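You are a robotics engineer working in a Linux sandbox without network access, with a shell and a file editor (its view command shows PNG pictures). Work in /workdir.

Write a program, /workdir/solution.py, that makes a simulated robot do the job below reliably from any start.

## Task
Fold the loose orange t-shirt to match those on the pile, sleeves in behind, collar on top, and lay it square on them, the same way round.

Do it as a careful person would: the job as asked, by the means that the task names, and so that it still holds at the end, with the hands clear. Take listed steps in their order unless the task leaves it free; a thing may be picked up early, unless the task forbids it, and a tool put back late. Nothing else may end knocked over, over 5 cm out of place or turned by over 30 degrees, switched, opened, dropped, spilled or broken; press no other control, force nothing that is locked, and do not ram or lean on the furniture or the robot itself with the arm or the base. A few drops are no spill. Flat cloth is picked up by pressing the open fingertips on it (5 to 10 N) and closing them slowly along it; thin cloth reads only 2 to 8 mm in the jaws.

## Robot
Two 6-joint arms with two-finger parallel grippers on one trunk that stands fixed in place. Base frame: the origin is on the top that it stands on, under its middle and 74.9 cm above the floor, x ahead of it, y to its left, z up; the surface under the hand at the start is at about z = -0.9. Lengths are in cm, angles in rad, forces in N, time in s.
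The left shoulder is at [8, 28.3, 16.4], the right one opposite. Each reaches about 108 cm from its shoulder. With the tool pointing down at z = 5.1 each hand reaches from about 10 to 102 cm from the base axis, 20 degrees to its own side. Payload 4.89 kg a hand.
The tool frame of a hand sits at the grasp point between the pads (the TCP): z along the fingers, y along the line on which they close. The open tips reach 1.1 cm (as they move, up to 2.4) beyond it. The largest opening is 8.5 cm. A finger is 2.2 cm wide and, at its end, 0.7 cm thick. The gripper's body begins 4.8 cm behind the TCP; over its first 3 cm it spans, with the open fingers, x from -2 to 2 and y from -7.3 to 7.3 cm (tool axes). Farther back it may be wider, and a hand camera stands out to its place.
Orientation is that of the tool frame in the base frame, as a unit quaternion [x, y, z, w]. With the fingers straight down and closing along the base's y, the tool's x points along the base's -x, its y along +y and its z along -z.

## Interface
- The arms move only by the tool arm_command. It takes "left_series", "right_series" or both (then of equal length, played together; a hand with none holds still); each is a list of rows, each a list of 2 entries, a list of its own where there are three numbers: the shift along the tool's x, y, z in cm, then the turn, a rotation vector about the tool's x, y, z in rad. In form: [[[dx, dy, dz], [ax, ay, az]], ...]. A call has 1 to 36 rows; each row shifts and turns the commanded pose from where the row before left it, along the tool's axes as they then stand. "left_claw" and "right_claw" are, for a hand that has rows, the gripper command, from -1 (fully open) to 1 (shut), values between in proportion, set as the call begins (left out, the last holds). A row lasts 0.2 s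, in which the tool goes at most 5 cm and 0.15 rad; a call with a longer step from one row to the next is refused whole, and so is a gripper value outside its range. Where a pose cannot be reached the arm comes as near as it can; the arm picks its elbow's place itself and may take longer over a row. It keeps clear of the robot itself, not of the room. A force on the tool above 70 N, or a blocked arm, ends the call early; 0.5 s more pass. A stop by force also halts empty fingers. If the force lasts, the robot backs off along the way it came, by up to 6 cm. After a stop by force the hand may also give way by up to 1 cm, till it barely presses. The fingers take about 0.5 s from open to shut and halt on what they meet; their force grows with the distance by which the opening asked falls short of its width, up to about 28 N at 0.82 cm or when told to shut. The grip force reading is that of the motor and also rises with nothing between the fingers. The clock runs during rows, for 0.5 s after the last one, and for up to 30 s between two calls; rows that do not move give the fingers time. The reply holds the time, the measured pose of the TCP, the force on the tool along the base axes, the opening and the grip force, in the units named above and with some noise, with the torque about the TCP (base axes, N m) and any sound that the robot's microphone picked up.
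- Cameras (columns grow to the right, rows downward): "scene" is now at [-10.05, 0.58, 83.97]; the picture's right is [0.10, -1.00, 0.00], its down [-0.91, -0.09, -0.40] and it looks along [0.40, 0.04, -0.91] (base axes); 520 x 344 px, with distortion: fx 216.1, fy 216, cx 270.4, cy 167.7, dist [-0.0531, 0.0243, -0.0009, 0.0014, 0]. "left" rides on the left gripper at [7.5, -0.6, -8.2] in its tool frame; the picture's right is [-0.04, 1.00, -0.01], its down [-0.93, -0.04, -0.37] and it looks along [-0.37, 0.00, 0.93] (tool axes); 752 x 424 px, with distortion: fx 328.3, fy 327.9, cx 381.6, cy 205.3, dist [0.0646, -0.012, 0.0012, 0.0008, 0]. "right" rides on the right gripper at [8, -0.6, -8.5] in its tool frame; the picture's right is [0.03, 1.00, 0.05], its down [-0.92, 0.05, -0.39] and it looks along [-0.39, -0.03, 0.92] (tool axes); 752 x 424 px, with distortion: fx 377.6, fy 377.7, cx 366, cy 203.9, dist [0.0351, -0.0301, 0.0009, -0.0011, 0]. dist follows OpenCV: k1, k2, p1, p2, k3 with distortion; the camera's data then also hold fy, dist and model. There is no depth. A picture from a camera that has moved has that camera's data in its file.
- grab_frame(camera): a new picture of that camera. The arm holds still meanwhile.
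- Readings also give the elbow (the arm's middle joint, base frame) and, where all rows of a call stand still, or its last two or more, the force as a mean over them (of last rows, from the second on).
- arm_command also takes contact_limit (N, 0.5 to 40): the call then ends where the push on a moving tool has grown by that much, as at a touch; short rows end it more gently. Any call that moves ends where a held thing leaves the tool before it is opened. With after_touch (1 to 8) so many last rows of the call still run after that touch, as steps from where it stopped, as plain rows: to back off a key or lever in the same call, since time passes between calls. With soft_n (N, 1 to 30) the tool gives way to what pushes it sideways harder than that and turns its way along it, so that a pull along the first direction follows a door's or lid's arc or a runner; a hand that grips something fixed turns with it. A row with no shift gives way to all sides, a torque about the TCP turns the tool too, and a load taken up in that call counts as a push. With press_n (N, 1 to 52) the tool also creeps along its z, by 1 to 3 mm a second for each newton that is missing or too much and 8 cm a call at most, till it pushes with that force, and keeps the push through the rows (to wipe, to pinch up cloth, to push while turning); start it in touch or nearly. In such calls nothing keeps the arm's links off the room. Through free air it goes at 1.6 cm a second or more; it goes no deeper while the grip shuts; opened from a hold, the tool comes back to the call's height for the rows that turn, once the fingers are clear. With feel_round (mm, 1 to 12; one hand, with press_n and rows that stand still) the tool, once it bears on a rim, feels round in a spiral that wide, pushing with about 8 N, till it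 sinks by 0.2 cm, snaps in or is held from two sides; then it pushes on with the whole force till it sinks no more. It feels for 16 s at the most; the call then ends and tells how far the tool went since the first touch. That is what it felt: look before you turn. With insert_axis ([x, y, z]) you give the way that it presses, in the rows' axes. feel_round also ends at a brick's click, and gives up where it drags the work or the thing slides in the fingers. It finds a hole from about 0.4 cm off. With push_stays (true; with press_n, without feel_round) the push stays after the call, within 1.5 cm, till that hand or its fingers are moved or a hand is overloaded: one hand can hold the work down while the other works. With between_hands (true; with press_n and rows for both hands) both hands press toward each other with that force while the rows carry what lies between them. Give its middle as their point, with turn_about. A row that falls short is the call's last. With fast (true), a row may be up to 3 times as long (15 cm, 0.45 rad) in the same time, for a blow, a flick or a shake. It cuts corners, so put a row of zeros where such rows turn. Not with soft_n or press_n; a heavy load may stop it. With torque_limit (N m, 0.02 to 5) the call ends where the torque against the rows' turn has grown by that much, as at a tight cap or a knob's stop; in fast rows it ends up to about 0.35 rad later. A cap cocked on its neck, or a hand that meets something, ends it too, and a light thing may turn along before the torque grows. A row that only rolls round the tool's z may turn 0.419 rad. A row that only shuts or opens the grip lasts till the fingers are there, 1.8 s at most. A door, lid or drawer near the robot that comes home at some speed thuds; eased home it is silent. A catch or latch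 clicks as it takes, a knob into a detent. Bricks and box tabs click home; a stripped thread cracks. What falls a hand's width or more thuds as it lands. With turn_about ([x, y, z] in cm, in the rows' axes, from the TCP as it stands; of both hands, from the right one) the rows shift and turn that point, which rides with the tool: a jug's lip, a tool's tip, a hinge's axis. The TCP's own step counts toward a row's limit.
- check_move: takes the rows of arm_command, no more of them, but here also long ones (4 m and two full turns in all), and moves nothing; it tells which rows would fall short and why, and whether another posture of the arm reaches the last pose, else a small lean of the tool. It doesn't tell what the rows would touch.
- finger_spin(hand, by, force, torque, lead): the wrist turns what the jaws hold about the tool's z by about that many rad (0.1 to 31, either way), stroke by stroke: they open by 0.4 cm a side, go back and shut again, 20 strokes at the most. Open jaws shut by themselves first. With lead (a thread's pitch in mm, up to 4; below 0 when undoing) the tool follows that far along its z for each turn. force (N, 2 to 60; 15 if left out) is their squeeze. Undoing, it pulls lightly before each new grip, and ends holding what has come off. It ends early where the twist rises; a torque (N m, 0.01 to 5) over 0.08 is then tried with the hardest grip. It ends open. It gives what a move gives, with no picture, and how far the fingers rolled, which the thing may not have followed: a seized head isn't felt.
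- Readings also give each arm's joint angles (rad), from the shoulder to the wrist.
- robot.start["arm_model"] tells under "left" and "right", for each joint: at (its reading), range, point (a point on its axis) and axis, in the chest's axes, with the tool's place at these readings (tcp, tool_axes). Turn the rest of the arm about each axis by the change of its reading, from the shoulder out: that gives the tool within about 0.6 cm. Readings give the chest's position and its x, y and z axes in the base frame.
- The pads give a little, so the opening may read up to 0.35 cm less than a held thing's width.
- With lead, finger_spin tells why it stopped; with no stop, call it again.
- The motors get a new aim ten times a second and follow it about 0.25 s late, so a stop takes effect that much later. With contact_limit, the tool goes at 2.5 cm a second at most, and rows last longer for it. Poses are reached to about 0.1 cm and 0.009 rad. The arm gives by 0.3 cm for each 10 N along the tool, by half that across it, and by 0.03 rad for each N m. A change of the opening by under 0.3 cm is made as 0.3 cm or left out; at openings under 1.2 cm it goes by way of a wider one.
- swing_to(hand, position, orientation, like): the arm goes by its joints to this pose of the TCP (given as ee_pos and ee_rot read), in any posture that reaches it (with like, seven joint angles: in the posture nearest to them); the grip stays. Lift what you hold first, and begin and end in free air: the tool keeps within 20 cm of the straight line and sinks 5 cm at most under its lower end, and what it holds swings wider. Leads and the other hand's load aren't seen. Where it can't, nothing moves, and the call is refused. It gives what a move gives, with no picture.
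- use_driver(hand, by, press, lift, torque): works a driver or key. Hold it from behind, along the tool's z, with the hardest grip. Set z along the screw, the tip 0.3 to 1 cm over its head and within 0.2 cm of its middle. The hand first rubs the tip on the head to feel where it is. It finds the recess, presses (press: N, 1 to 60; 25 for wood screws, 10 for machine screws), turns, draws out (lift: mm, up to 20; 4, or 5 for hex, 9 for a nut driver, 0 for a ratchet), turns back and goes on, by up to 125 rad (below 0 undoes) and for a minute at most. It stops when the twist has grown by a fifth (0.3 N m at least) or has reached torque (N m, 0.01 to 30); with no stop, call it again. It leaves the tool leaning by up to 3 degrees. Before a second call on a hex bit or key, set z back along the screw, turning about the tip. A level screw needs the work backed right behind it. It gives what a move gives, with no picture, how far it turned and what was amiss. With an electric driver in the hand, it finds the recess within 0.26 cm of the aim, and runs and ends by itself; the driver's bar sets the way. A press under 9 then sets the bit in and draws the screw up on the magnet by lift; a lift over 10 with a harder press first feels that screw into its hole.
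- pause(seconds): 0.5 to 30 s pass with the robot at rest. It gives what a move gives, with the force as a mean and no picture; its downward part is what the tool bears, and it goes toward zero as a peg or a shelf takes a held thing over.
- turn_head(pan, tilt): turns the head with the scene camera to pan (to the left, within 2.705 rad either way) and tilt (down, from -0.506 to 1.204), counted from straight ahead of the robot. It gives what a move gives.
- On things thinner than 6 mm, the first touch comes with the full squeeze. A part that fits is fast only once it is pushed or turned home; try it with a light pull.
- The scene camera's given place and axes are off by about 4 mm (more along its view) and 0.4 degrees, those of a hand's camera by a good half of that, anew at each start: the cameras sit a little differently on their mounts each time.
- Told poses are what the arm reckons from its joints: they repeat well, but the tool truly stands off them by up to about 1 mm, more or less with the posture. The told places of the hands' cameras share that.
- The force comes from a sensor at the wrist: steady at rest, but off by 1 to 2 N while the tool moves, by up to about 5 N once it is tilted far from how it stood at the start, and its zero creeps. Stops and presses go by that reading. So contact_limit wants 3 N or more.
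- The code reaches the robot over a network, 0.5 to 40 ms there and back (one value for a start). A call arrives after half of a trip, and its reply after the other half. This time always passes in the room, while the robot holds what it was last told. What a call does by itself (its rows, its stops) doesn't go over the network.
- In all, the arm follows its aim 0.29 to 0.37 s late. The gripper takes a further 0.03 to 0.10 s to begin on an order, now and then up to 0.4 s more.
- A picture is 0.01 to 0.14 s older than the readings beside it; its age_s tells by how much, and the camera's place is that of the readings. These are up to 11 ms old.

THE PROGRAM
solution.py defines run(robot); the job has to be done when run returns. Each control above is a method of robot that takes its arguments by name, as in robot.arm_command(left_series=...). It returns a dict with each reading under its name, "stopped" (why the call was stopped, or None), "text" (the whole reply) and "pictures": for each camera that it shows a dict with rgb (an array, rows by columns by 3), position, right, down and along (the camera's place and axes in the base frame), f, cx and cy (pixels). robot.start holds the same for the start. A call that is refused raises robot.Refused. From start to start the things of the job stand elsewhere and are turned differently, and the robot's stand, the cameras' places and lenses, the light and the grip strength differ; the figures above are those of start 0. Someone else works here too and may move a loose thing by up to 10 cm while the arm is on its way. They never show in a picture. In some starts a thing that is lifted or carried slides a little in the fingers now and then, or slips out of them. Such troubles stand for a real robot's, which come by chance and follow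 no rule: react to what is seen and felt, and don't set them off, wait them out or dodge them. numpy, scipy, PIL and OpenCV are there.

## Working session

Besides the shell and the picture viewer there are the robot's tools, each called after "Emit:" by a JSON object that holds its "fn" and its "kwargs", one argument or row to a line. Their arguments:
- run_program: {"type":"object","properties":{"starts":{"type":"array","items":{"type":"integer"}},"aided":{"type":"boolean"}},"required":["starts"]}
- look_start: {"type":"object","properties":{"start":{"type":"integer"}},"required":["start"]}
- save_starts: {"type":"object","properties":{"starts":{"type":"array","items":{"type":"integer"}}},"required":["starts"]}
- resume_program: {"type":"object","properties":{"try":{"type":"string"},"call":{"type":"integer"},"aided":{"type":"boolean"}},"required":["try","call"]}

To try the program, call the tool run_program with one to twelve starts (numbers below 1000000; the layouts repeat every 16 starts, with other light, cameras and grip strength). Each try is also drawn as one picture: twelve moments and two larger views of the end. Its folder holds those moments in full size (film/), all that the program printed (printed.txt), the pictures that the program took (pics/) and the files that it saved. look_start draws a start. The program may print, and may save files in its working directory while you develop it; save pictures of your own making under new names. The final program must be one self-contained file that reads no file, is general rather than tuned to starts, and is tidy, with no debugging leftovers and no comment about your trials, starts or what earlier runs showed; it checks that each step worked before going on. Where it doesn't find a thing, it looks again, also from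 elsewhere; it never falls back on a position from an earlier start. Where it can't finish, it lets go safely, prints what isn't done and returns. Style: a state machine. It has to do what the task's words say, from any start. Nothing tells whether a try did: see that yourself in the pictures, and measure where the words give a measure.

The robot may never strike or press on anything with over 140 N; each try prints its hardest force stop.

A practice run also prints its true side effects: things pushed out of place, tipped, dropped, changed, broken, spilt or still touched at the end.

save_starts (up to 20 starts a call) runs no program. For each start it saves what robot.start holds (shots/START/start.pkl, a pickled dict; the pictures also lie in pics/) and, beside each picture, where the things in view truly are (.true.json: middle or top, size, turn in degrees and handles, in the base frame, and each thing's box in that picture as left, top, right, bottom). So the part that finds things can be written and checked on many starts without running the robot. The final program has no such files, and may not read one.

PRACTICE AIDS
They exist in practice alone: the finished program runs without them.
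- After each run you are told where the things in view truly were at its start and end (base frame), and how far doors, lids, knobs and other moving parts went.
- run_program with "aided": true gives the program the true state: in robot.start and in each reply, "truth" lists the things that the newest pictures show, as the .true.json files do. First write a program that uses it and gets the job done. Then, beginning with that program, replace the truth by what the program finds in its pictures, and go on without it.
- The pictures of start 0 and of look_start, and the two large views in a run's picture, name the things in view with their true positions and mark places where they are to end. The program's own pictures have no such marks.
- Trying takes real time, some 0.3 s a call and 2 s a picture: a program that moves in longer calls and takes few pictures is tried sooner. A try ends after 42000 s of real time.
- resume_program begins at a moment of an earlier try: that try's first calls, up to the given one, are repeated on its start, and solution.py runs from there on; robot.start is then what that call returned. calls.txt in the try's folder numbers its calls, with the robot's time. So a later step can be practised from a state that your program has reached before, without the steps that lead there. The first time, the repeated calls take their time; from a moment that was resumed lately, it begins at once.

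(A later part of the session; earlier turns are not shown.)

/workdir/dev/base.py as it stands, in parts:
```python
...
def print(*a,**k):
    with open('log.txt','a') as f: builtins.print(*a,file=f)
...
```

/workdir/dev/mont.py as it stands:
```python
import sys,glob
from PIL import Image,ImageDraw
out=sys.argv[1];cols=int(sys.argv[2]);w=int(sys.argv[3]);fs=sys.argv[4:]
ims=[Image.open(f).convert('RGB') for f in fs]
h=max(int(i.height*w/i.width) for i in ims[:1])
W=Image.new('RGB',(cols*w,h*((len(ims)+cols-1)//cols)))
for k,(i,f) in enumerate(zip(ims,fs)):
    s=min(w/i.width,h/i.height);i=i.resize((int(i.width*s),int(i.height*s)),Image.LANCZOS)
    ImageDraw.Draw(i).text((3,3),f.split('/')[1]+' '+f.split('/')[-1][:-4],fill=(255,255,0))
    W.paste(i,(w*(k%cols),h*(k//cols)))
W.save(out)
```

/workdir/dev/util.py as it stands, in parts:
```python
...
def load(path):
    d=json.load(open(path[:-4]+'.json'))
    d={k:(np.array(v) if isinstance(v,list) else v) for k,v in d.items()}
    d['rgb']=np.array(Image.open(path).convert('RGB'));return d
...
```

View /tmp/f.png

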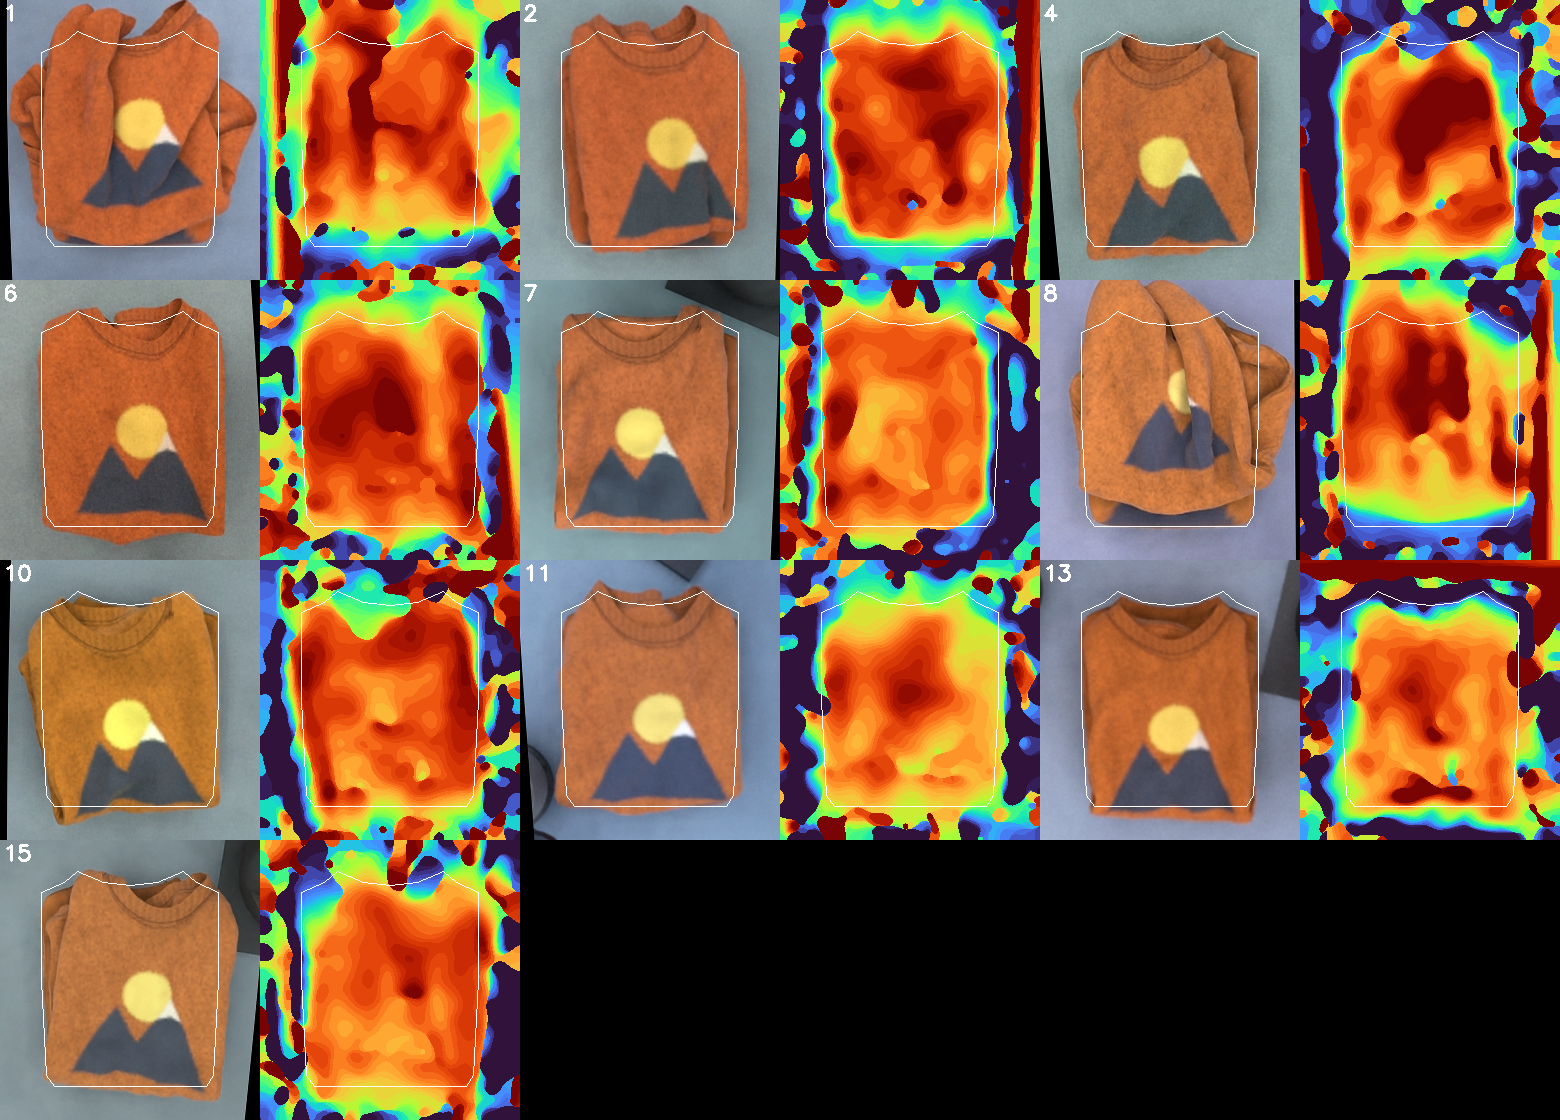

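View /tmp/m.png

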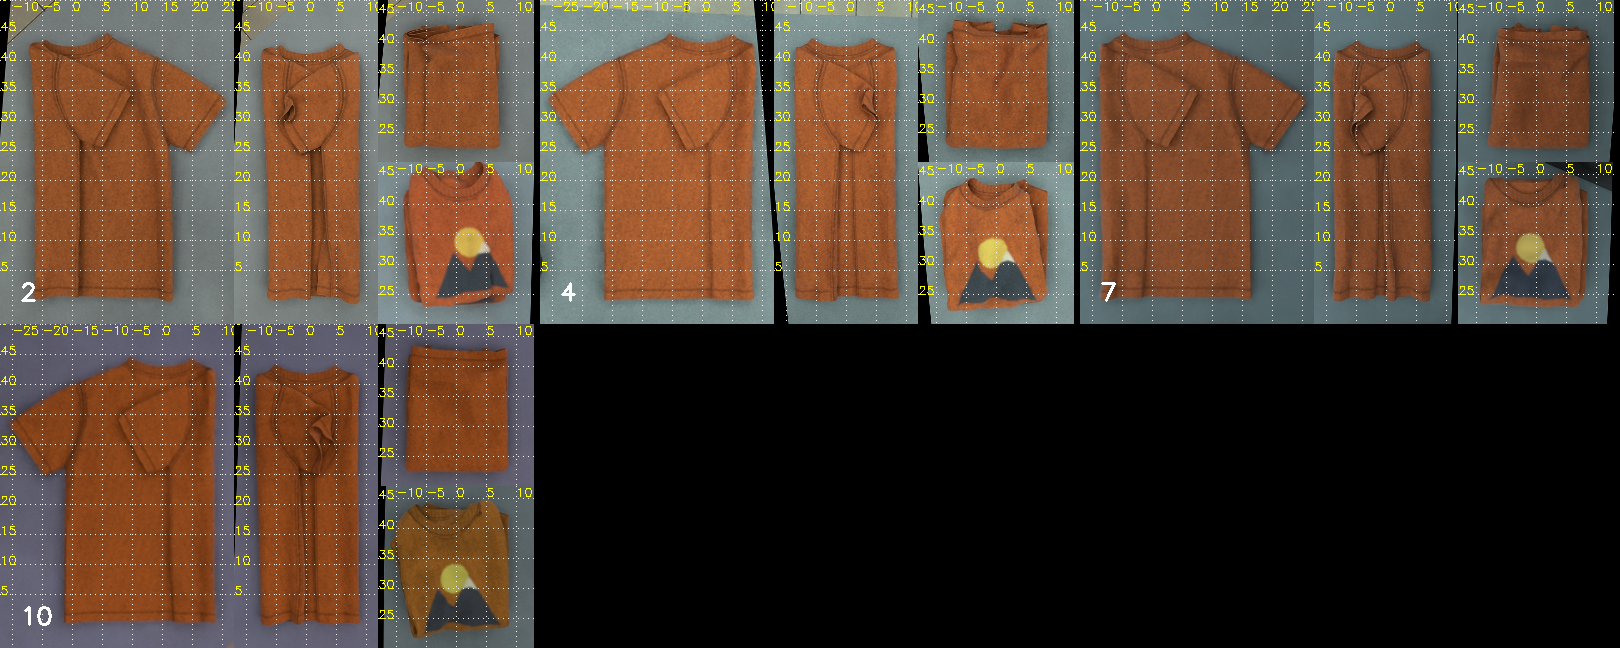

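View /workdir/runs/015_start2/film.png

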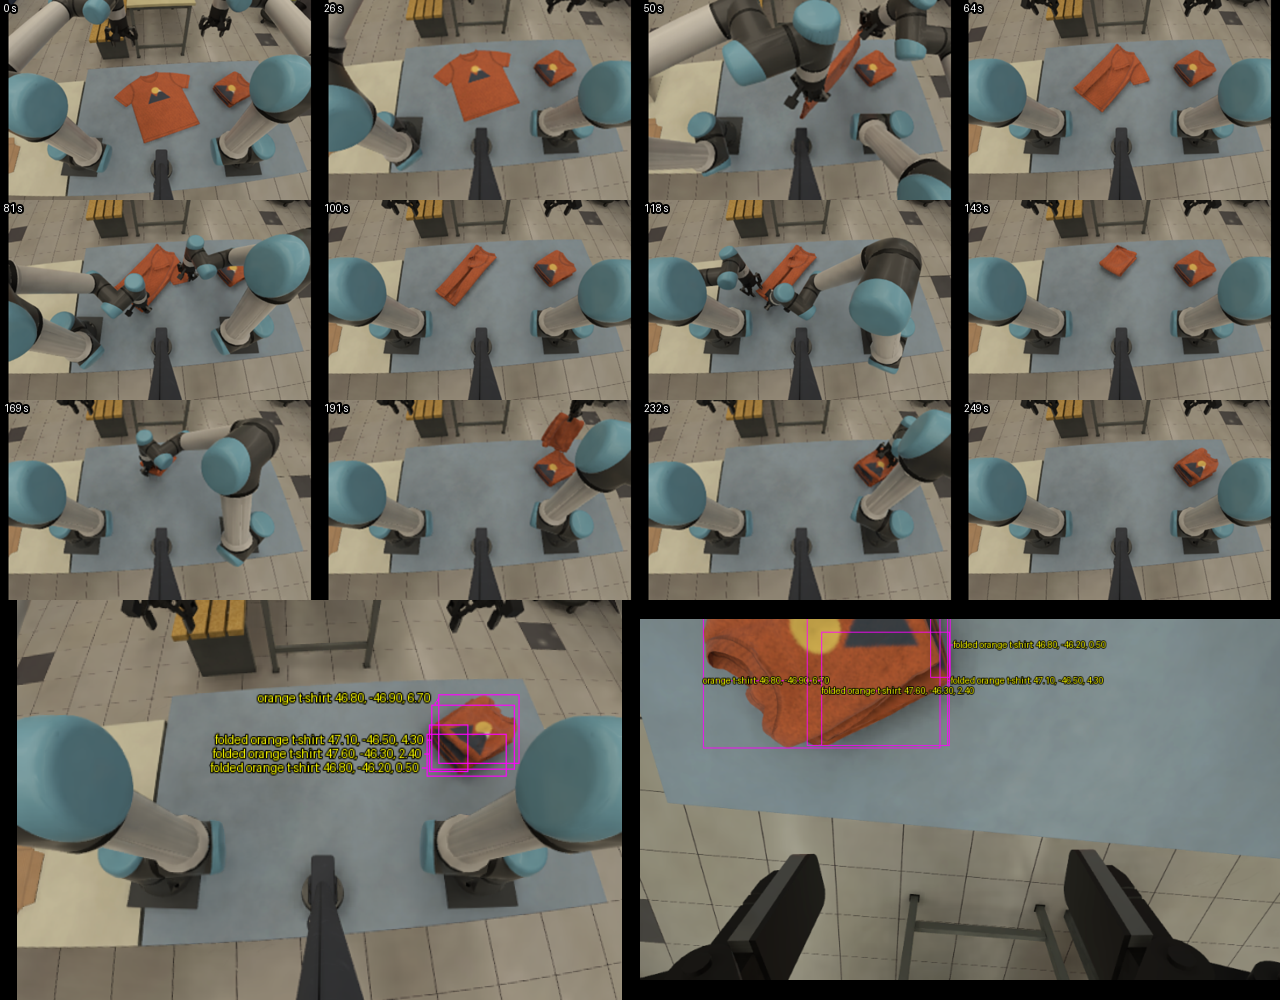

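```bash
cd /workdir; ls runs | tr '\n' ' '; for f in e5.py e6.py e6a.py e7.py e7a.py; do echo "=== $f"; cat dev/$f; done
```

```text
002_start1 003_start5 005_start21 005_start37 005_start5 005_start53 006_start21 006_start37 006_start5 006_start53 006_start69 006_start85 007_start11 009_start101 009_start117 009_start133 009_start149 009_start165 009_start181 009_start21 009_start37 009_start5 009_start53 009_start69 009_start85 010_start101 010_start117 010_start133 010_start149 010_start21 010_start37 010_start5 010_start53 010_start69 010_start85 011_start101 011_start117 011_start133 011_start149 011_start165 011_start181 011_start21 011_start37 011_start5 011_start53 011_start69 011_start85 012_start101 012_start117 012_start133 012_start149 012_start165 012_start181 012_start21 012_start37 012_start5 012_start53 012_start69 012_start85 013_start0 013_start13 013_start4 014_start0 014_start1 014_start10 014_start11 014_start12 014_start13 014_start14 014_start15 014_start3 014_start4 014_start6 014_start7 015_start0 015_start1 015_start10 015_start11 015_start13 015_start15 015_start2 015_start3 015_start4 015_start6 015_start7 015_start8 === e5.py
def run(robot):
    b=Bot(robot); k=which(robot); print('start',k); i=(k-5)//16; V=i%6+1; rep=i//6
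    P=true_frame(robot.start['truth']); z0=P.o[2]
    Q=Frame([54.3,-42.8,4.9],np.radians(19.5))
    S=zfold(b,P,8.4,7.0,0.2,1.4) if V==5 or rep else zfold(b,P,8.3,8.1,.2,.4)
    watch=look_pose([72,-12,24],Q(0,0,5))
    H='right'
    if V==6:
        grab2(b,S)
        L=[pair(S,21.8+s,h,t) for s,h,t in line((0,3,0),(0,32,0),3)]
        n=16
        for j in range(1,n+1):
            f=j/n;F=Frame(S(0,21.8,32)*(1-f)+f*np.array([50,5,z0+27]),S.yaw+f*(0 if rep else .5));L.append(pair(F,0,0))
        b.play({h:[x[h] for x in L] for h in HANDS})
        F.o[2]=z0;t=0 if rep else .8
        L=[pair(F,s,h,t) for s,h,t in line((0,27,0),(-30,3.5,t))];b.play({h:[x[h] for x in L] for h in HANDS})
        b.stay(HANDS,1,claw={h:claw_for(3) for h in HANDS})
        L=[pair(F,s,h,t) for s,h,t in line((-30,3.5,t),(-34,5.5,t),1.5)+line((-34,5.5,t),(-34,20,0),2)];b.play({h:[x[h] for x in L] for h in HANDS})
        b.go({'left':([55,30,25],down(-1.5))},step=5)
        b.go({'left':look_pose([60,20,15],F(0,-19,0)),'right':look_pose(F(0,-19,32),F(0.01,-19,0),(-1,0,0))},claw={h:-1 for h in HANDS},step=5)
        snap(b,'right','top');snap(b,'left','side');truth(b);return
    if V<5: K=half_on_table(b,S)
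    else: K=Frame(S(0,21.8),S.yaw)
    b.go({'left':look_pose(K.o+[22,32,22],K.o+[0,0,12])},step=5)
    if V in (1,2):
        dy=0 if V==1 else -np.pi/2
        pinch(b,{H:(K(0,0,1),down(K.yaw+dy))},8.4,10);snap(b,'left','pinch')
        b.go({H:(K(0,0,22),None)},step=2.5);snap(b,'left','hang')
        b.go({H:(Q(0,0,16),down(Q.yaw+dy))});b.go({'left':watch},step=5)
        b.go({H:(Q(0,0,3.2),None)},step=1.5);snap(b,'left','laid')
        for w in (3,6,8.4): b.stay([H],2,press_n=3,claw={H:claw_for(w)})
        b.go({H:(Q(0,0,16),None)},step=2)
    if V==3:
        pinch(b,{H:(K(0,-8.5,1),down(K.yaw))},6,10);snap(b,'left','pinch')
        b.go({H:(K(0,0,31),None)},step=2.5);snap(b,'left','hang')
        b.go({H:(Q(0,16,25),down(Q.yaw))});b.go({'left':watch},step=5)
        b.go({H:(Q(0,-8.5,3.2),None)},step=2.5);snap(b,'left','laid')
        for w in (3,6): b.stay([H],2,press_n=3,claw={H:claw_for(w)})
        b.go({H:(Q(0,-8.5,16),None)},step=2)
    if V in (4,5):
        if V==4: pinch(b,{H:(K(0,-9,.5),down(0))},8.4,9)
        else: pinch(b,{H:(K(0,0,.3),down(0))},8.4,9)
        snap(b,'left','pinch')
        b.go({H:(K(0,0,31),down(0))},step=2.5);snap(b,'left','hang')
        yaw=Q.yaw-np.pi/2
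        b.go({'left':([50,25,30],down(0))},step=5)
        b.go({H:(Q(0,24,26),down(yaw))})
        b.play({H:[(Q(0,s,h),down(yaw,t,Q.yaw)) for s,h,t in line((24,26,0),(20,18,0))+line((20,18,0),(7,6,.5))+line((7,6,.5),(-10,3.5,.5),2)]})
        b.go({'left':watch},step=5);snap(b,'left','laid')
        b.stay([H],1,claw={H:claw_for(3)})
        b.go({H:(Q(0,-14,5.5),None)},step=1.5)
        b.go({H:(Q(0,-14,20),down(yaw))})
    final(b,Q)
=== e6.py
def run(robot):
    b=Bot(robot); k=which(robot); print('start',k); i=(k-5)//16
    P=true_frame(robot.start['truth'])
    Q=Frame([54.3,-42.8,4.9],np.radians(19.5))
    if i<6: K=route_down(b,P,**[{},dict(tilt2=.6),dict(W2=5.5,tilt2=.6,W3=6.5),dict(W2=3,tilt2=.6,W3=4),dict(tilt2=.6,lift=.5),dict(tilt2=.6,sl=(21.5,34))][i])
    else:
        S=zfold(b,P,8.0,8.4,.7,0) if i%2 else zfold(b,P,8.7,8.0,-.2,.4)
        K=half_on_table(b,S)
    transfer(b,K,Q,i<6,tilt=[0,.6,.6,0][i%4])
=== e6a.py
def playL(b,L,**kw): return b.play({h:[x[h] for x in L] for h in L[0]},**kw)
def tip(p,R): return (np.array(p)-2.4*R.apply([0,0,1]),R)
def route_down(b,P,F=8.7,W2=4,lift=.75,loss=1.0,tilt2=0,W3=5,sl=(23.2,32.3)):
    z0=P.o[2];R=down(P.yaw);X=57
    pinch(b,{'left':(P(-F,40.2),R),'right':(P(-F,2.0),R)},6)
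    b.go({'left':(P(0,40.3,38),R),'right':(P(0,1.9,38),R)},step=4)
    def bar(c,yaw,t=0): 
        R=down(yaw,t,np.pi)
        return {'left':(c+19.2*dirv(yaw),R),'right':(c-19.2*dirv(yaw),R)}
    def lay(L): playL(b,[bar(np.array([X+s,0,z0+h]),np.pi/2,t) for s,h,t in L])
    c0=P(0,21.1,38);c1=np.array([X-36,0,z0+37]);n=10
    playL(b,[bar(c0+(c1-c0)*i/n,P.yaw+(np.pi/2-P.yaw)*i/n) for i in range(1,n+1)])
    e=(-.5,3,.5)
    lay(line((-36,37,0),e,3))
    b.stay(HANDS,1,claw={h:claw_for(2.5) for h in HANDS})
    lay(line(e,(e[0]+4,e[1]+2,e[2]),1.5)+line((e[0]+4,e[1]+2,e[2]),(e[0]+4,15,0),2.5))
    t=truth(b);S=Frame([t['neck'][0],t['neck'][1]-43.1,z0],np.pi/2)
    R=down(np.pi/2)
    G={'left':sl,'right':(15.0,2.0)}
    pinch(b,{h:(S(-a,l),R) for h,(a,l) in G.items()},W2);snap(b,'left','p2l');snap(b,'right','p2r')
    L=[];n=16
    for i in range(1,n+1):
        th=np.pi*i/n;f=i/n
        L.append({h:(S(-F-(a-F)*np.cos(th)-loss*f,l,2.9+.5*f+lift*max(a-F-3,0)*np.sin(th)),down(np.pi/2,tilt2*f,np.pi)) for h,(a,l) in G.items()})
    playL(b,L);snap(b,'right','f2r')
    b.stay(HANDS,1,claw={h:claw_for(2.5) for h in HANDS})
    b.go({h:(b.cmd[h][0]+[3,0,2],None) for h in HANDS},step=1.5)
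    b.go({h:(b.cmd[h][0]+[0,0,10],R) for h in HANDS})
    b.go({'left':look_pose(S(0,22,42),S(0.01,22,0),(-1,0,0)),'right':([40,-35,20],down(0))},claw={h:-1 for h in HANDS},step=5)
    snap(b,'left','strip');t=truth(b);S=Frame([t['neck'][0],t['neck'][1]-43.1,z0],np.pi/2)
    b.go({'left':(S(10,15,20),down(-1.5)),'right':(S(-10,-10,20),down(0))},step=5)
    pr=lambda s,h,t=0:pair(S,s,h,t,half=6,splay=.25)
    pinch(b,pr(2.0,.3),W3)
    n=22;L=[]
    for i in range(1,n+1):
        th=np.pi*i/n;f=i/n
        L.append(pr(21-19*np.cos(th),3.2+1.3*f+13*np.sin(th),.5*-f))
    playL(b,L)
    b.stay(HANDS,1,claw={h:claw_for(3) for h in HANDS})
    playL(b,[pr(*x) for x in line((40,4.5,-.5),(44,6,-.5),1.5)+line((44,6,-.5),(44,16,0))])
    b.go({'left':(S(10,55,25),down(-1.5))},step=5)
    b.go({'left':(S(10,57,25),down(0)),'right':look_pose(S(0,33,32),S(0.01,33,0),(-1,0,0))},claw={h:-1 for h in HANDS},step=5)
    snap(b,'right','half');t=truth(b)
    return Frame([t['neck'][0],t['neck'][1]-9.8,z0],np.pi/2)
def transfer(b,K,Q,flip,tilt=0,depth=6.7,edge=-11.5):
    H='right'
    b.go({'left':look_pose(K.o+[22,32,22],K.o+[0,0,12])},step=5)
    pinch(b,{H:(K(0,edge+depth-4.2,.5),down(0))},8.4,9);snap(b,'left','pinch')
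    b.go({H:(K(0,6,26),down(0))},step=2.5);snap(b,'left','hang')
    yaw=Q.yaw+(np.pi/2 if flip else -np.pi/2);Lh=22.2-depth
    b.go({'left':([50,25,30],down(0))},step=5)
    b.go({H:tip(Q(0,11.5,Lh+3),down(yaw))},hold=3)
    b.go({'left':look_pose([52,-2,22],Q(0,0,8))},step=5);snap(b,'left','hang3')
    e=(-10.8+depth,2.2,tilt)
    P=lambda s,h,t:tip(Q(0,s,h),down(yaw,t,Q.yaw))
    b.play({H:[P(*x) for x in line((11.5,Lh+3,0),(10.8,Lh+.5,0),1.5)+line((10.8,Lh+.5,0),e,2,bulge=1.2)]});snap(b,'left','laid')
    b.stay([H],1,claw={H:claw_for(4 if tilt else 7)})
    m=(e[0]-6,3.5,tilt/3) if tilt else (e[0]-4,4.5,0)
    b.play({H:[P(*x) for x in line(e,m,1.2)+line(m,(m[0]-1,15,0))]})
    final(b,Q)
=== e7.py
def run(robot):
    b=Bot(robot); k=which(robot); print('start',k); i=(k-5)//16; V=i//2; rep=i%2
    P=true_frame(robot.start['truth'])
    Q=Frame([54.3,-42.8,4.9],np.radians(19.5));H='right'
    S=zfold(b,P,8.0,8.0,.6,.5);K=half_lay(b,S);edge=-11.7
    if V<3:
        let_go(b,K,HANDS);left_away(b,K);stereo(b,H,K.o,(-1,0,0),'half',32);truth(b)
        depth=[6.7,6.7,4.2][V];W=depth+1.7
        if V==0:
            pinch(b,{H:(K(0,edge+depth-4.2,.5),down(0))},8.4,9);s0=edge+depth-4.2
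        else:
            b.go({H:(K(0,edge+depth-W/2,8),down(0))},claw={H:claw_for(W)},step=5)
            b.go({H:(K(0,edge+depth-W/2,ext(W)+.8),down(0,.08,K.yaw))},step=2.5)
            b.stay([H],4,press_n=7,tag='press')
            ws=np.linspace(W,1.3,8)
            for w0,w in zip(ws,ws[1:]):
                b.go({H:(b.cmd[H][0]+K.v*(w0-w)/2+Z*(ext(w)-ext(w0)),None)},claw={H:claw_for(w)},press_n=6,tag='step')
            b.go({H:(b.cmd[H][0]+.5*Z,None)},claw={H:1},tag='tight');s0=edge+depth
        t0=0
    elif V==3:
        let_go(b,K,['left']);left_away(b,K)
        t0=.95
        b.go({H:low(K,-6,-9.5,.25,t0,.8,0)},step=1)
        b.go({H:low(K,-6,-9.5,.2,t0,4,0)},claw={H:claw_for(4)},hold=1)
        b.go({H:low(K,0,-8+rep,.2,t0,4,0)},step=1);snap(b,'right','under')
        b.stay([H],2,claw={H:1},tag='clamp');depth=3.5+rep*.5;s0=-7+rep
    elif V==4:
        t0=.95
        b.go({H:low(K,-6,-9.5,.25,t0,.8,0)},step=1)
        b.go({H:low(K,-6,-9.5,.2,t0,4,0)},claw={H:claw_for(4)},hold=1)
        b.go({'left':pair(K,-9,6,0,splay=.5)['left']},step=1)
        b.go({H:low(K,-3,-9.5,.2,t0,6,0)},claw={H:claw_for(6)},step=1)
        b.go({H:low(K,0,-6.5,.2,t0,6,0)},step=1);snap(b,'right','under')
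        b.stay([H],2,claw={H:1},tag='clamp');depth=5;s0=-5
        b.stay(['left'],1,claw={'left':claw_for(2.5)})
        b.go({'left':(b.cmd['left'][0]+[6,0,10],None)},step=2);left_away(b,K)
    else:
        let_go(b,K,HANDS);left_away(b,K);stereo(b,H,K.o,(-1,0,0),'half',32);truth(b)
        t0=1.0
        b.go({H:low(K,0,-15,6,t0,5,0)},claw={H:claw_for(5)})
        b.go({H:low(K,0,-14,.1,t0,5,0)},step=2)
        b.go({H:low(K,0,-5,.1,t0,5,0)},step=[1.5,4.8][rep]);snap(b,'right','under')
        b.stay([H],2,claw={H:1},tag='clamp');depth=4;s0=-4
    carry(b,K,Q,s0,t0,depth,[.9,.6][rep])
    pat(b,Q,rep)
=== e7a.py
def truth(b):
    b.pic('scene');return [t for t in b.lastpic['truth'] if t['name']=='orange t-shirt'][0]
def snap(b,c,name):
    p=b.pic(c);cv2.imwrite(f'v_{name}.png',p['rgb'][...,::-1])
    import json;json.dump({k:np.asarray(v).tolist() for k,v in p.items() if k!='rgb'},open(f'v_{name}.json','w'))
def playL(b,L,**kw): return b.play({h:[x[h] for x in L] for h in L[0]},**kw)
def tip(p,R): return (np.array(p)-2.4*R.apply([0,0,1]),R)
def stereo(b,H,c,up,name,h=34):
    up=np.array(up,float);r=np.cross([0,0,-1],up)
    for j,sg in enumerate((-1,1)):
        e=np.array(c)+sg*4*r-2*up
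        b.go({H:look_pose(e+h*Z,e,up)},claw={H:-1},step=5,hold=1);snap(b,H,name+str(j))
def zfold(b,P,Fs,Fh,ds=0,dh=0,tilt=.5):
    z0=P.o[2];R=down(P.yaw);X=54
    pinch(b,{'left':(P(Fs,40.2),R),'right':(P(Fh,2.0),R)},6)
    b.go({'left':(P(0,40.3,38),R),'right':(P(0,1.9,38),R)},step=4)
    def bar(c,yaw,t=0): 
        R=down(yaw,t,np.pi)
        return {'left':(c+19.2*dirv(yaw),R),'right':(c-19.2*dirv(yaw),R)}
    def lay(L,**kw): playL(b,[bar(np.array([X+s,0,z0+h]),np.pi/2,t) for s,h,t in L],**kw)
    c0=P(0,21.1,38);c1=np.array([X+3,0,z0+38]);n=10
    playL(b,[bar(c0+(c1-c0)*i/n,P.yaw+(np.pi/2-P.yaw)*i/n) for i in range(1,n+1)])
    e=(-1,3,tilt)
    paths={}
    for h,y,d in (('left',19.2,ds),('right',-19.2,dh)):
        m=(-16.5+d,19-d,0)
        L=list(np.linspace((3,38,0),m,11)[1:])+list(np.linspace(m,e,10)[1:])
        paths[h]=[(np.array([X+s,y,z0+hh]),down(np.pi/2,t,np.pi)) for s,hh,t in L]
    b.play(paths)
    b.stay(HANDS,1,claw={h:claw_for(2.5) for h in HANDS})
    lay(line(e,(e[0]+4,e[1]+2,e[2]),1.5)+line((e[0]+4,e[1]+2,e[2]),(e[0]+4,15,0),2.5))
    b.go({'right':([40,-35,20],down(0))},claw={'right':-1},step=5)
    stereo(b,'left',[X-8,0,0],(-1,0,0),'strip',36);t=truth(b)
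    return Frame([t['neck'][0],t['neck'][1]-43.1,z0],np.pi/2)
def pair(S,s,h,t=0,half=6.0,splay=.3):
    out={}
    for hd,sg in (('left',1),('right',-1)):
        yaw=S.yaw-np.pi/2+(np.pi if sg>0 else 0)
        out[hd]=(S(sg*half,s,h),lean(S.yaw,t)*lean(S.yaw+sg*np.pi/2,splay)*down(yaw))
    return out
def half_lay(b,S,l=21.8):
    b.go({'left':(S(12,l+10,20),down(-1.5)),'right':(S(-10,l-12,20),down(0))},step=5)
    pinch(b,pair(S,l,.4),6)
    playL(b,[pair(S,l+s,h,t) for s,h,t in line((0,3,0),(14,27,0),3)+line((14,27,0),(-11,3.5,.5))])
    return Frame(S(0,l),S.yaw)
def let_go(b,K,hands):
    b.stay(hands,1,claw={h:claw_for(3) for h in hands})
    playL(b,[{h:pair(K,*x)[h] for h in hands} for x in line((-11,3.5,.5),(-15,5.5,.5),1.5)+line((-15,5.5,.5),(-15,16,0),2.5)])
def left_away(b,K):
    b.go({'left':(K(10,25,25),down(-1.5))},step=5)
    b.go({'left':(K(10,35,25),down(0))},claw={'left':-1},step=5)
    b.go({'left':look_pose(K.o+[22,32,22],K.o+[0,0,12])},step=5)
def ext(w): return 2.4-1.3*(w/8.5)**2
def low(K,a,s,h,t,w,yaw):
    """pose with lower finger's lowest point at K(a,s,h)"""
    d=np.sin(t)*K.v-np.cos(t)*Z;n=-np.cos(t)*K.v-np.sin(t)*Z
    return (K(a,s,h)-ext(w)*d-(w/2+.7)*n,down(yaw,t,K.yaw))
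def carry(b,K,Q,s0,t0,depth,tilt,H='right'):
    Lh=22.2-depth
    snap(b,'left','pinch')
    b.play({H:[tip(K(0,s,h),down(0,t,K.yaw)) for s,h,t in line((s0,1,t0),(s0+Lh-2,Lh+1,0),2,bulge=0)]})
    b.go({H:(b.cmd[H][0]+7*Z,None)});snap(b,'left','hang')
    yaw=Q.yaw-np.pi/2
    b.go({'left':([50,25,30],down(0))},step=5)
    b.go({H:tip(Q(0,11,Lh+3),down(yaw))},hold=3)
    b.go({'left':look_pose([50,-6,27],Q(0,0,6))},step=5);snap(b,'left','hang3')
    e=(-12+depth,1.8,tilt)
    P=lambda s,h,t:tip(Q(0,s,h),down(yaw,t,Q.yaw))
    b.play({H:[P(*x) for x in line((11,Lh+3,0),(10.3,Lh+.5,0),1.5)+line((10.3,Lh+.5,0),e,2,bulge=.6)]});snap(b,'left','laid')
    b.go({H:low(Q,0,e[0]-.6,.5,tilt,3.5,yaw)},claw={H:claw_for(3.5)})
    b.play({H:[low(Q,0,s,h,t,3.5,yaw) for s,h,t in line((e[0]-.6,.5,tilt),(-14,.7,tilt),1.2)+line((-14,.7,tilt),(-16,15,0),1.8)]})
    look(b,Q,'top')
def look(b,Q,name):
    stereo(b,'right',Q.o,-Q.v,name,32);snap(b,'left',name+'side');truth(b)
def pat(b,Q,spread):
    H='right';R=down(Q.yaw)
    for l in ((-6,3) if spread else (-8,-3,3,7)):
        b.go({H:(Q(0,l,8),R)},claw={H:claw_for(4 if spread else 8.4)})
        b.go({H:(Q(0,l,3),R)},step=2.5)
        b.stay([H],4,press_n=3 if spread else 6,tag='pat')
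        if spread:
            for w in (5.5,7,8.4): b.stay([H],2,press_n=3,claw={H:claw_for(w)})
        b.go({H:(Q(0,l,8),R)})
    look(b,Q,'pat')
```

```bash
cd /workdir; grep -n "" runs/015_start2/log.txt | cut -c1-230 | sed -n 95,200p
```

```text
95:[ 927] 76 t=150 {'left_series': 2}  | l [56.9, -9.23, 22.77] F[-0.2, 0.2, 0.2] w8.47 , tilt: [0.0, 1.197]
96:[ 927] 77 pic left
97:[ 928] 78 t=152 {'left_series': 5}  | l [50.47, -4.22, 22.66] F[-0.1, -0.7, 0.6] w8.47 , tilt: [0.0, 1.197]
98:[ 929] 79 pic left
99:[ 930] MEASURE PACKET [53.   0.5  0.1] -36 agree 0.61
100:[ 930] STATE stack
101:[ 933] 81 t=158 {'right_series': 24, 'right_claw': -1.0, 'left_series': 24, 'left_claw': -1.0}  | l [50.19, 32.98, 40.15] F[-0.1, -0.5, 0.3] w8.47 | r [47.6, -37.28, 32.36] F[0.1, 0.3, 0.3] w8.51 , tilt: [0.0, 1.197]
102:[ 933] BEGIN -3.6 {'right': [[0.6, 0.2, 0.1], [0.6, 0.2, 0.1]]}
103:[ 934] 82 t=159 {'right_series': 2}  | r [47.71, -37.3, 32.37] F[0.4, 0.1, 0.1] w8.51 , tilt: [0.0, 1.197]
104:[ 935] 83 pic right
105:[ 936] 84 t=161 {'right_series': 5}  | r [52.0, -43.92, 32.33] F[-0.5, 0.5, -0.4] w8.51 , tilt: [0.0, 1.197]
106:[ 936] 85 pic right
107:[ 937] MEASURE PILE [ 46.9 -47.   -0.6] 302 agree 1.00
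108:[ 937] STATE reach_for
109:[ 940] 87 t=165 {'right_series': 18, 'right_claw': -0.44, 'left_series': 18, 'left_claw': -0.44}  | l [50.21, 33.05, 40.05] F[-0.4, -0.3, 1.0] w6.07 | r [44.92, 6.36, 9.62] F[0.6, -0.3, 0.3] w6.12 , tilt: [0.0, 1.197]
110:[ 940] BEGIN 4.0 {'right': [[0.9, -0.1, 0.0], [0.9, 0.0, 0.0]]}
111:[ 945] 88 t=167 {'right_series': 3}  | r [44.77, 6.36, 4.35] F[0.2, -0.2, 0.7] w6.12 , tilt: [0.0, 1.197]
112:[ 961] 89 t=168 {'contact_limit': 6, 'right_series': 4}  | r [44.84, 6.25, 2.67] F[0.3, 0.0, 2.3] w6.16 , tilt: [0.0, 1.197]
113:[ 977] 90 t=169 {'press_n': 7, 'right_series': 3}  | r [44.87, 6.24, 2.36] F[0.5, -0.4, 2.3] w6.16 , tilt: [0.0, 1.197]
114:[ 979] 91 pic scene
115:[ 999] 92 t=171 {'press_n': 6, 'right_series': 1, 'right_claw': -0.22}  | r [45.27, 5.95, 2.54] F[-0.7, 0.9, 2.5] w5.17 , tilt: [0.0, 1.197]
116:[1012] 93 t=172 {'press_n': 6, 'right_series': 1, 'right_claw': 0.01}  | r [45.62, 5.73, 2.7] F[-0.8, 0.5, 2.5] w4.25 , tilt: [0.0, 1.197]
117:[1034] 94 t=174 {'press_n': 6, 'right_series': 1, 'right_claw': 0.24}  | r [46.16, 5.37, 2.79] F[0.0, -0.1, 3.6] w3.32 , tilt: [0.0, 1.197]
118:[1057] 95 t=175 {'press_n': 6, 'right_series': 1, 'right_claw': 0.47}  | r [46.51, 5.16, 2.88] F[-0.8, 1.2, 5.5] w2.16 , tilt: [0.0, 1.197]
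119:[1086] 96 t=177 {'press_n': 6, 'right_series': 1, 'right_claw': 0.69}  | r [46.9, 4.88, 2.91] F[-1.5, 0.4, 5.1] w1.36 , tilt: [0.0, 1.197]
120:[1110] 97 t=178 {'right_series': 1, 'right_claw': 1.0}  | r [46.9, 4.79, 3.26] F[0.1, 0.2, 1.1] w0.84 , tilt: [0.0, 1.197]
121:[1110] GRIP [(0.84, 3.26)]
122:[1163] 98 t=183 {'right_series': 17}  | r [60.2, -4.72, 28.61] F[0.2, -0.4, -0.7] w0.79 , tilt: [0.0, 1.197]
123:[1268] 100 t=191 {'right_series': 36, 'left_series': 36}  | l [50.22, 33.05, 40.05] F[-0.2, -0.2, 1.1] w6.07 | r [57.88, -44.76, 31.1] F[0.1, 0.1, -0.5] w0.64 , tilt: [0.0, 1.197]
124:[1321] 101 t=194 {'right_series': 12, 'left_series': 12}  | l [50.22, 33.04, 40.05] F[-0.4, -0.3, 1.0] w6.07 | r [51.6, -54.74, 27.92] F[0.2, 0.2, -0.1] w0.59 , tilt: [0.0, 1.197]
125:[1321] BEGIN 4.0 {'right': [[-2.6, 0.0, 0.0], [-2.6, 0.0, 0.0]]}
126:[1344] 102 t=195 {'right_series': 3}  | r [51.61, -54.73, 27.89] F[0.2, 0.3, -0.2] w0.59 , tilt: [0.0, 1.197]
127:[1345] 103 pic scene
128:[1421] 104 t=199 {'right_series': 16}  | r [41.65, -38.74, 8.53] F[0.5, -0.1, 1.4] w0.59 , tilt: [0.0, 1.197]
129:[1443] 105 t=200 {'right_series': 1, 'right_claw': 0.18}  | r [42.34, -39.89, 8.51] F[-0.3, 0.6, 0.3] w3.52 , tilt: [0.0, 1.197]
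130:[1466] 106 t=203 {'right_series': 10}  | r [40.06, -36.2, 16.96] F[0.1, -0.1, -0.3] w3.52 , tilt: [0.0, 1.197]
131:[1466] STATE smooth
132:[1470] 108 t=209 {'right_series': 24, 'right_claw': -1.0, 'left_series': 24, 'left_claw': -1.0}  | l [50.19, 33.07, 39.94] F[-0.2, -0.6, 0.9] w8.47 | r [47.33, -37.76, 34.45] F[-0.6, 0.6, -0.6] w8.51 , tilt: [0.0, 1.197]
133:[1470] BEGIN -3.6 {'right': [[0.6, 0.2, 0.1], [0.6, 0.2, 0.1]]}
134:[1471] 109 t=210 {'right_series': 2}  | r [47.33, -37.75, 34.44] F[-0.7, 0.6, -0.6] w8.51 , tilt: [0.0, 1.197]
135:[1472] 110 pic right
136:[1473] 111 t=212 {'right_series': 5}  | r [51.56, -44.6, 34.46] F[-0.6, 0.7, -0.4] w8.51 , tilt: [0.0, 1.197]
137:[1474] 112 pic right
138:[1474] MEASURE PILE [ 46.7 -47.4   3.5] 305 agree 0.89
139:[1476] 114 t=215 {'right_series': 12, 'right_claw': -0.98, 'left_series': 12, 'left_claw': -0.98}  | l [50.02, 33.08, 40.02] F[0.1, -0.2, 0.2] w8.47 | r [42.35, -39.9, 11.24] F[0.5, 0.0, 0.3] w8.51 , tilt: [0.0, 1.197]
140:[1476] BEGIN 4.0 {'right': [[-1.0, 0.0, 0.0], [-1.0, 0.0, 0.0]]}
141:[1477] 115 t=216 {'right_series': 1}  | r [42.38, -39.77, 11.31] F[-0.2, -0.2, 0.0] w8.51 , tilt: [0.0, 1.197]
142:[1489] 116 t=217 {'right_series': 1}  | r [42.39, -39.77, 9.68] F[0.0, 0.3, 0.7] w8.25 , tilt: [0.0, 1.197]
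143:[1511] 117 t=219 {'contact_limit': 6, 'right_series': 4}  | r [42.41, -39.86, 8.05] F[0.2, 0.1, 1.5] w8.25 , tilt: [0.0, 1.197]
144:[1534] 118 t=220 {'press_n': 6, 'right_series': 3}  | r [42.39, -39.88, 7.79] F[0.1, 0.0, 1.1] w8.25 , tilt: [0.0, 1.197]
145:[1549] 119 t=221 {'right_series': 2}  | r [42.36, -39.85, 11.28] F[0.4, 0.0, 0.0] w8.25 , tilt: [0.0, 1.197]
146:[1550] 120 t=222 {'right_series': 2}  | r [45.03, -44.04, 11.29] F[-0.8, -0.1, 0.3] w8.25 , tilt: [0.0, 1.197]
147:[1555] 121 t=223 {'right_series': 1}  | r [45.0, -44.03, 9.84] F[0.0, -0.3, 0.5] w8.25 , tilt: [0.0, 1.197]
148:[1573] 122 t=225 {'contact_limit': 6, 'right_series': 4}  | r [45.04, -44.04, 8.07] F[0.0, -0.2, 1.2] w8.25 , tilt: [0.0, 1.197]
149:[1591] 123 t=226 {'press_n': 6, 'right_series': 3}  | r [45.04, -44.02, 7.83] F[-0.1, -0.3, 1.6] w8.25 , tilt: [0.0, 1.197]
150:[1602] 124 t=227 {'right_series': 2}  | r [44.98, -44.08, 11.22] F[0.3, -0.2, -0.4] w8.25 , tilt: [0.0, 1.197]
151:[1606] 125 t=228 {'right_series': 3}  | r [48.29, -49.15, 11.35] F[0.0, -0.2, 0.0] w8.25 , tilt: [0.0, 1.197]
152:[1613] 126 t=229 {'right_series': 1}  | r [48.27, -49.15, 9.74] F[0.3, -0.5, 0.8] w8.25 , tilt: [0.0, 1.197]
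153:[1634] 127 t=231 {'contact_limit': 6, 'right_series': 4}  | r [48.3, -49.09, 8.14] F[0.1, -0.6, 2.1] w8.25 , tilt: [0.0, 1.197]
154:[1651] 128 t=232 {'press_n': 6, 'right_series': 3}  | r [48.3, -49.11, 7.92] F[0.2, -0.3, 2.1] w8.25 , tilt: [0.0, 1.197]
155:[1662] 129 t=233 {'right_series': 2}  | r [48.19, -49.09, 11.21] F[0.0, -0.3, -0.4] w8.25 , tilt: [0.0, 1.197]
156:[1663] 130 t=234 {'right_series': 2}  | r [50.41, -52.47, 11.3] F[-0.3, 0.1, 0.0] w8.25 , tilt: [0.0, 1.197]
157:[1668] 131 t=235 {'right_series': 1}  | r [50.35, -52.5, 9.82] F[-0.1, 0.0, 0.5] w8.25 , tilt: [0.0, 1.197]
158:[1683] 132 t=237 {'contact_limit': 6, 'right_series': 4}  | r [50.36, -52.53, 8.09] F[0.0, 0.0, 1.9] w8.25 , tilt: [0.0, 1.197]
159:[1697] 133 t=238 {'press_n': 6, 'right_series': 3}  | r [50.36, -52.53, 7.85] F[0.4, -0.3, 2.0] w8.25 , tilt: [0.0, 1.197]
160:[1706] 134 t=239 {'right_series': 2}  | r [50.4, -52.49, 11.3] F[0.3, 0.1, -0.4] w8.25 , tilt: [0.0, 1.197]
161:[1706] STATE inspect
162:[1708] 136 t=242 {'right_series': 12, 'right_claw': -1.0, 'left_series': 12, 'left_claw': -1.0}  | l [50.1, 32.98, 40.0] F[-0.1, 0.0, 0.1] w8.47 | r [47.3, -37.87, 34.48] F[-0.3, -0.5, -0.4] w8.51 , tilt: [0.0, 1.197]
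163:[1708] BEGIN -3.6 {'right': [[0.6, 0.2, 0.1], [0.6, 0.2, 0.1]]}
164:[1709] 137 t=243 {'right_series': 2}  | r [47.25, -37.76, 34.49] F[-0.4, -0.2, -0.1] w8.51 , tilt: [0.0, 1.197]
165:[1710] 138 pic right
166:[1710] 139 t=245 {'right_series': 5}  | r [51.56, -44.6, 34.44] F[-0.3, 0.2, 0.0] w8.51 , tilt: [0.0, 1.197]
167:[1711] 140 pic right
168:[1712] MEASURE PILE [ 47.2 -48.1   2.7] 306 agree 0.85
169:[1713] 142 t=248 {'left_series': 12, 'left_claw': -1.0, 'right_series': 12, 'right_claw': -1.0}  | l [51.08, 32.98, 38.04] F[-0.3, -0.5, 0.7] w8.47 | r [51.07, -32.8, 38.05] F[0.1, -0.6, 0.1] w8.51 , tilt: [0.0, 1.197]
170:[1715] 144 pic scene
```

```bash
cd /workdir; ls runs/012_start69; python dev/mont.py /tmp/m.png 4 470 $(for s in 37 53 69 85; do for n in half1 hang3 top1 pat1; do echo runs/012_start$s/v_$n.png; done; done) runs/015_start3/film/*{03,05,08,11}*.png; python - <<'E'
import json
for t in json.load(open('shots/0/pics/000_scene.true.json')): print(t)
E
```

```text
K.pkl
calls.txt
film
film.png
log.txt
pics
printed.txt
solution.py
v_half0.json
v_half0.png
v_half1.json
v_half1.png
v_hang3.json
v_hang3.png
v_laid.json
v_laid.png
v_pat0.json
v_pat0.png
v_pat1.json
v_pat1.png
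v_patside.json
v_patside.png
v_strip0.json
v_strip0.png
v_strip1.json
v_strip1.png
v_top0.json
v_top0.png
v_top1.json
v_top1.png
v_topside.json
v_topside.png
time_s
things
```

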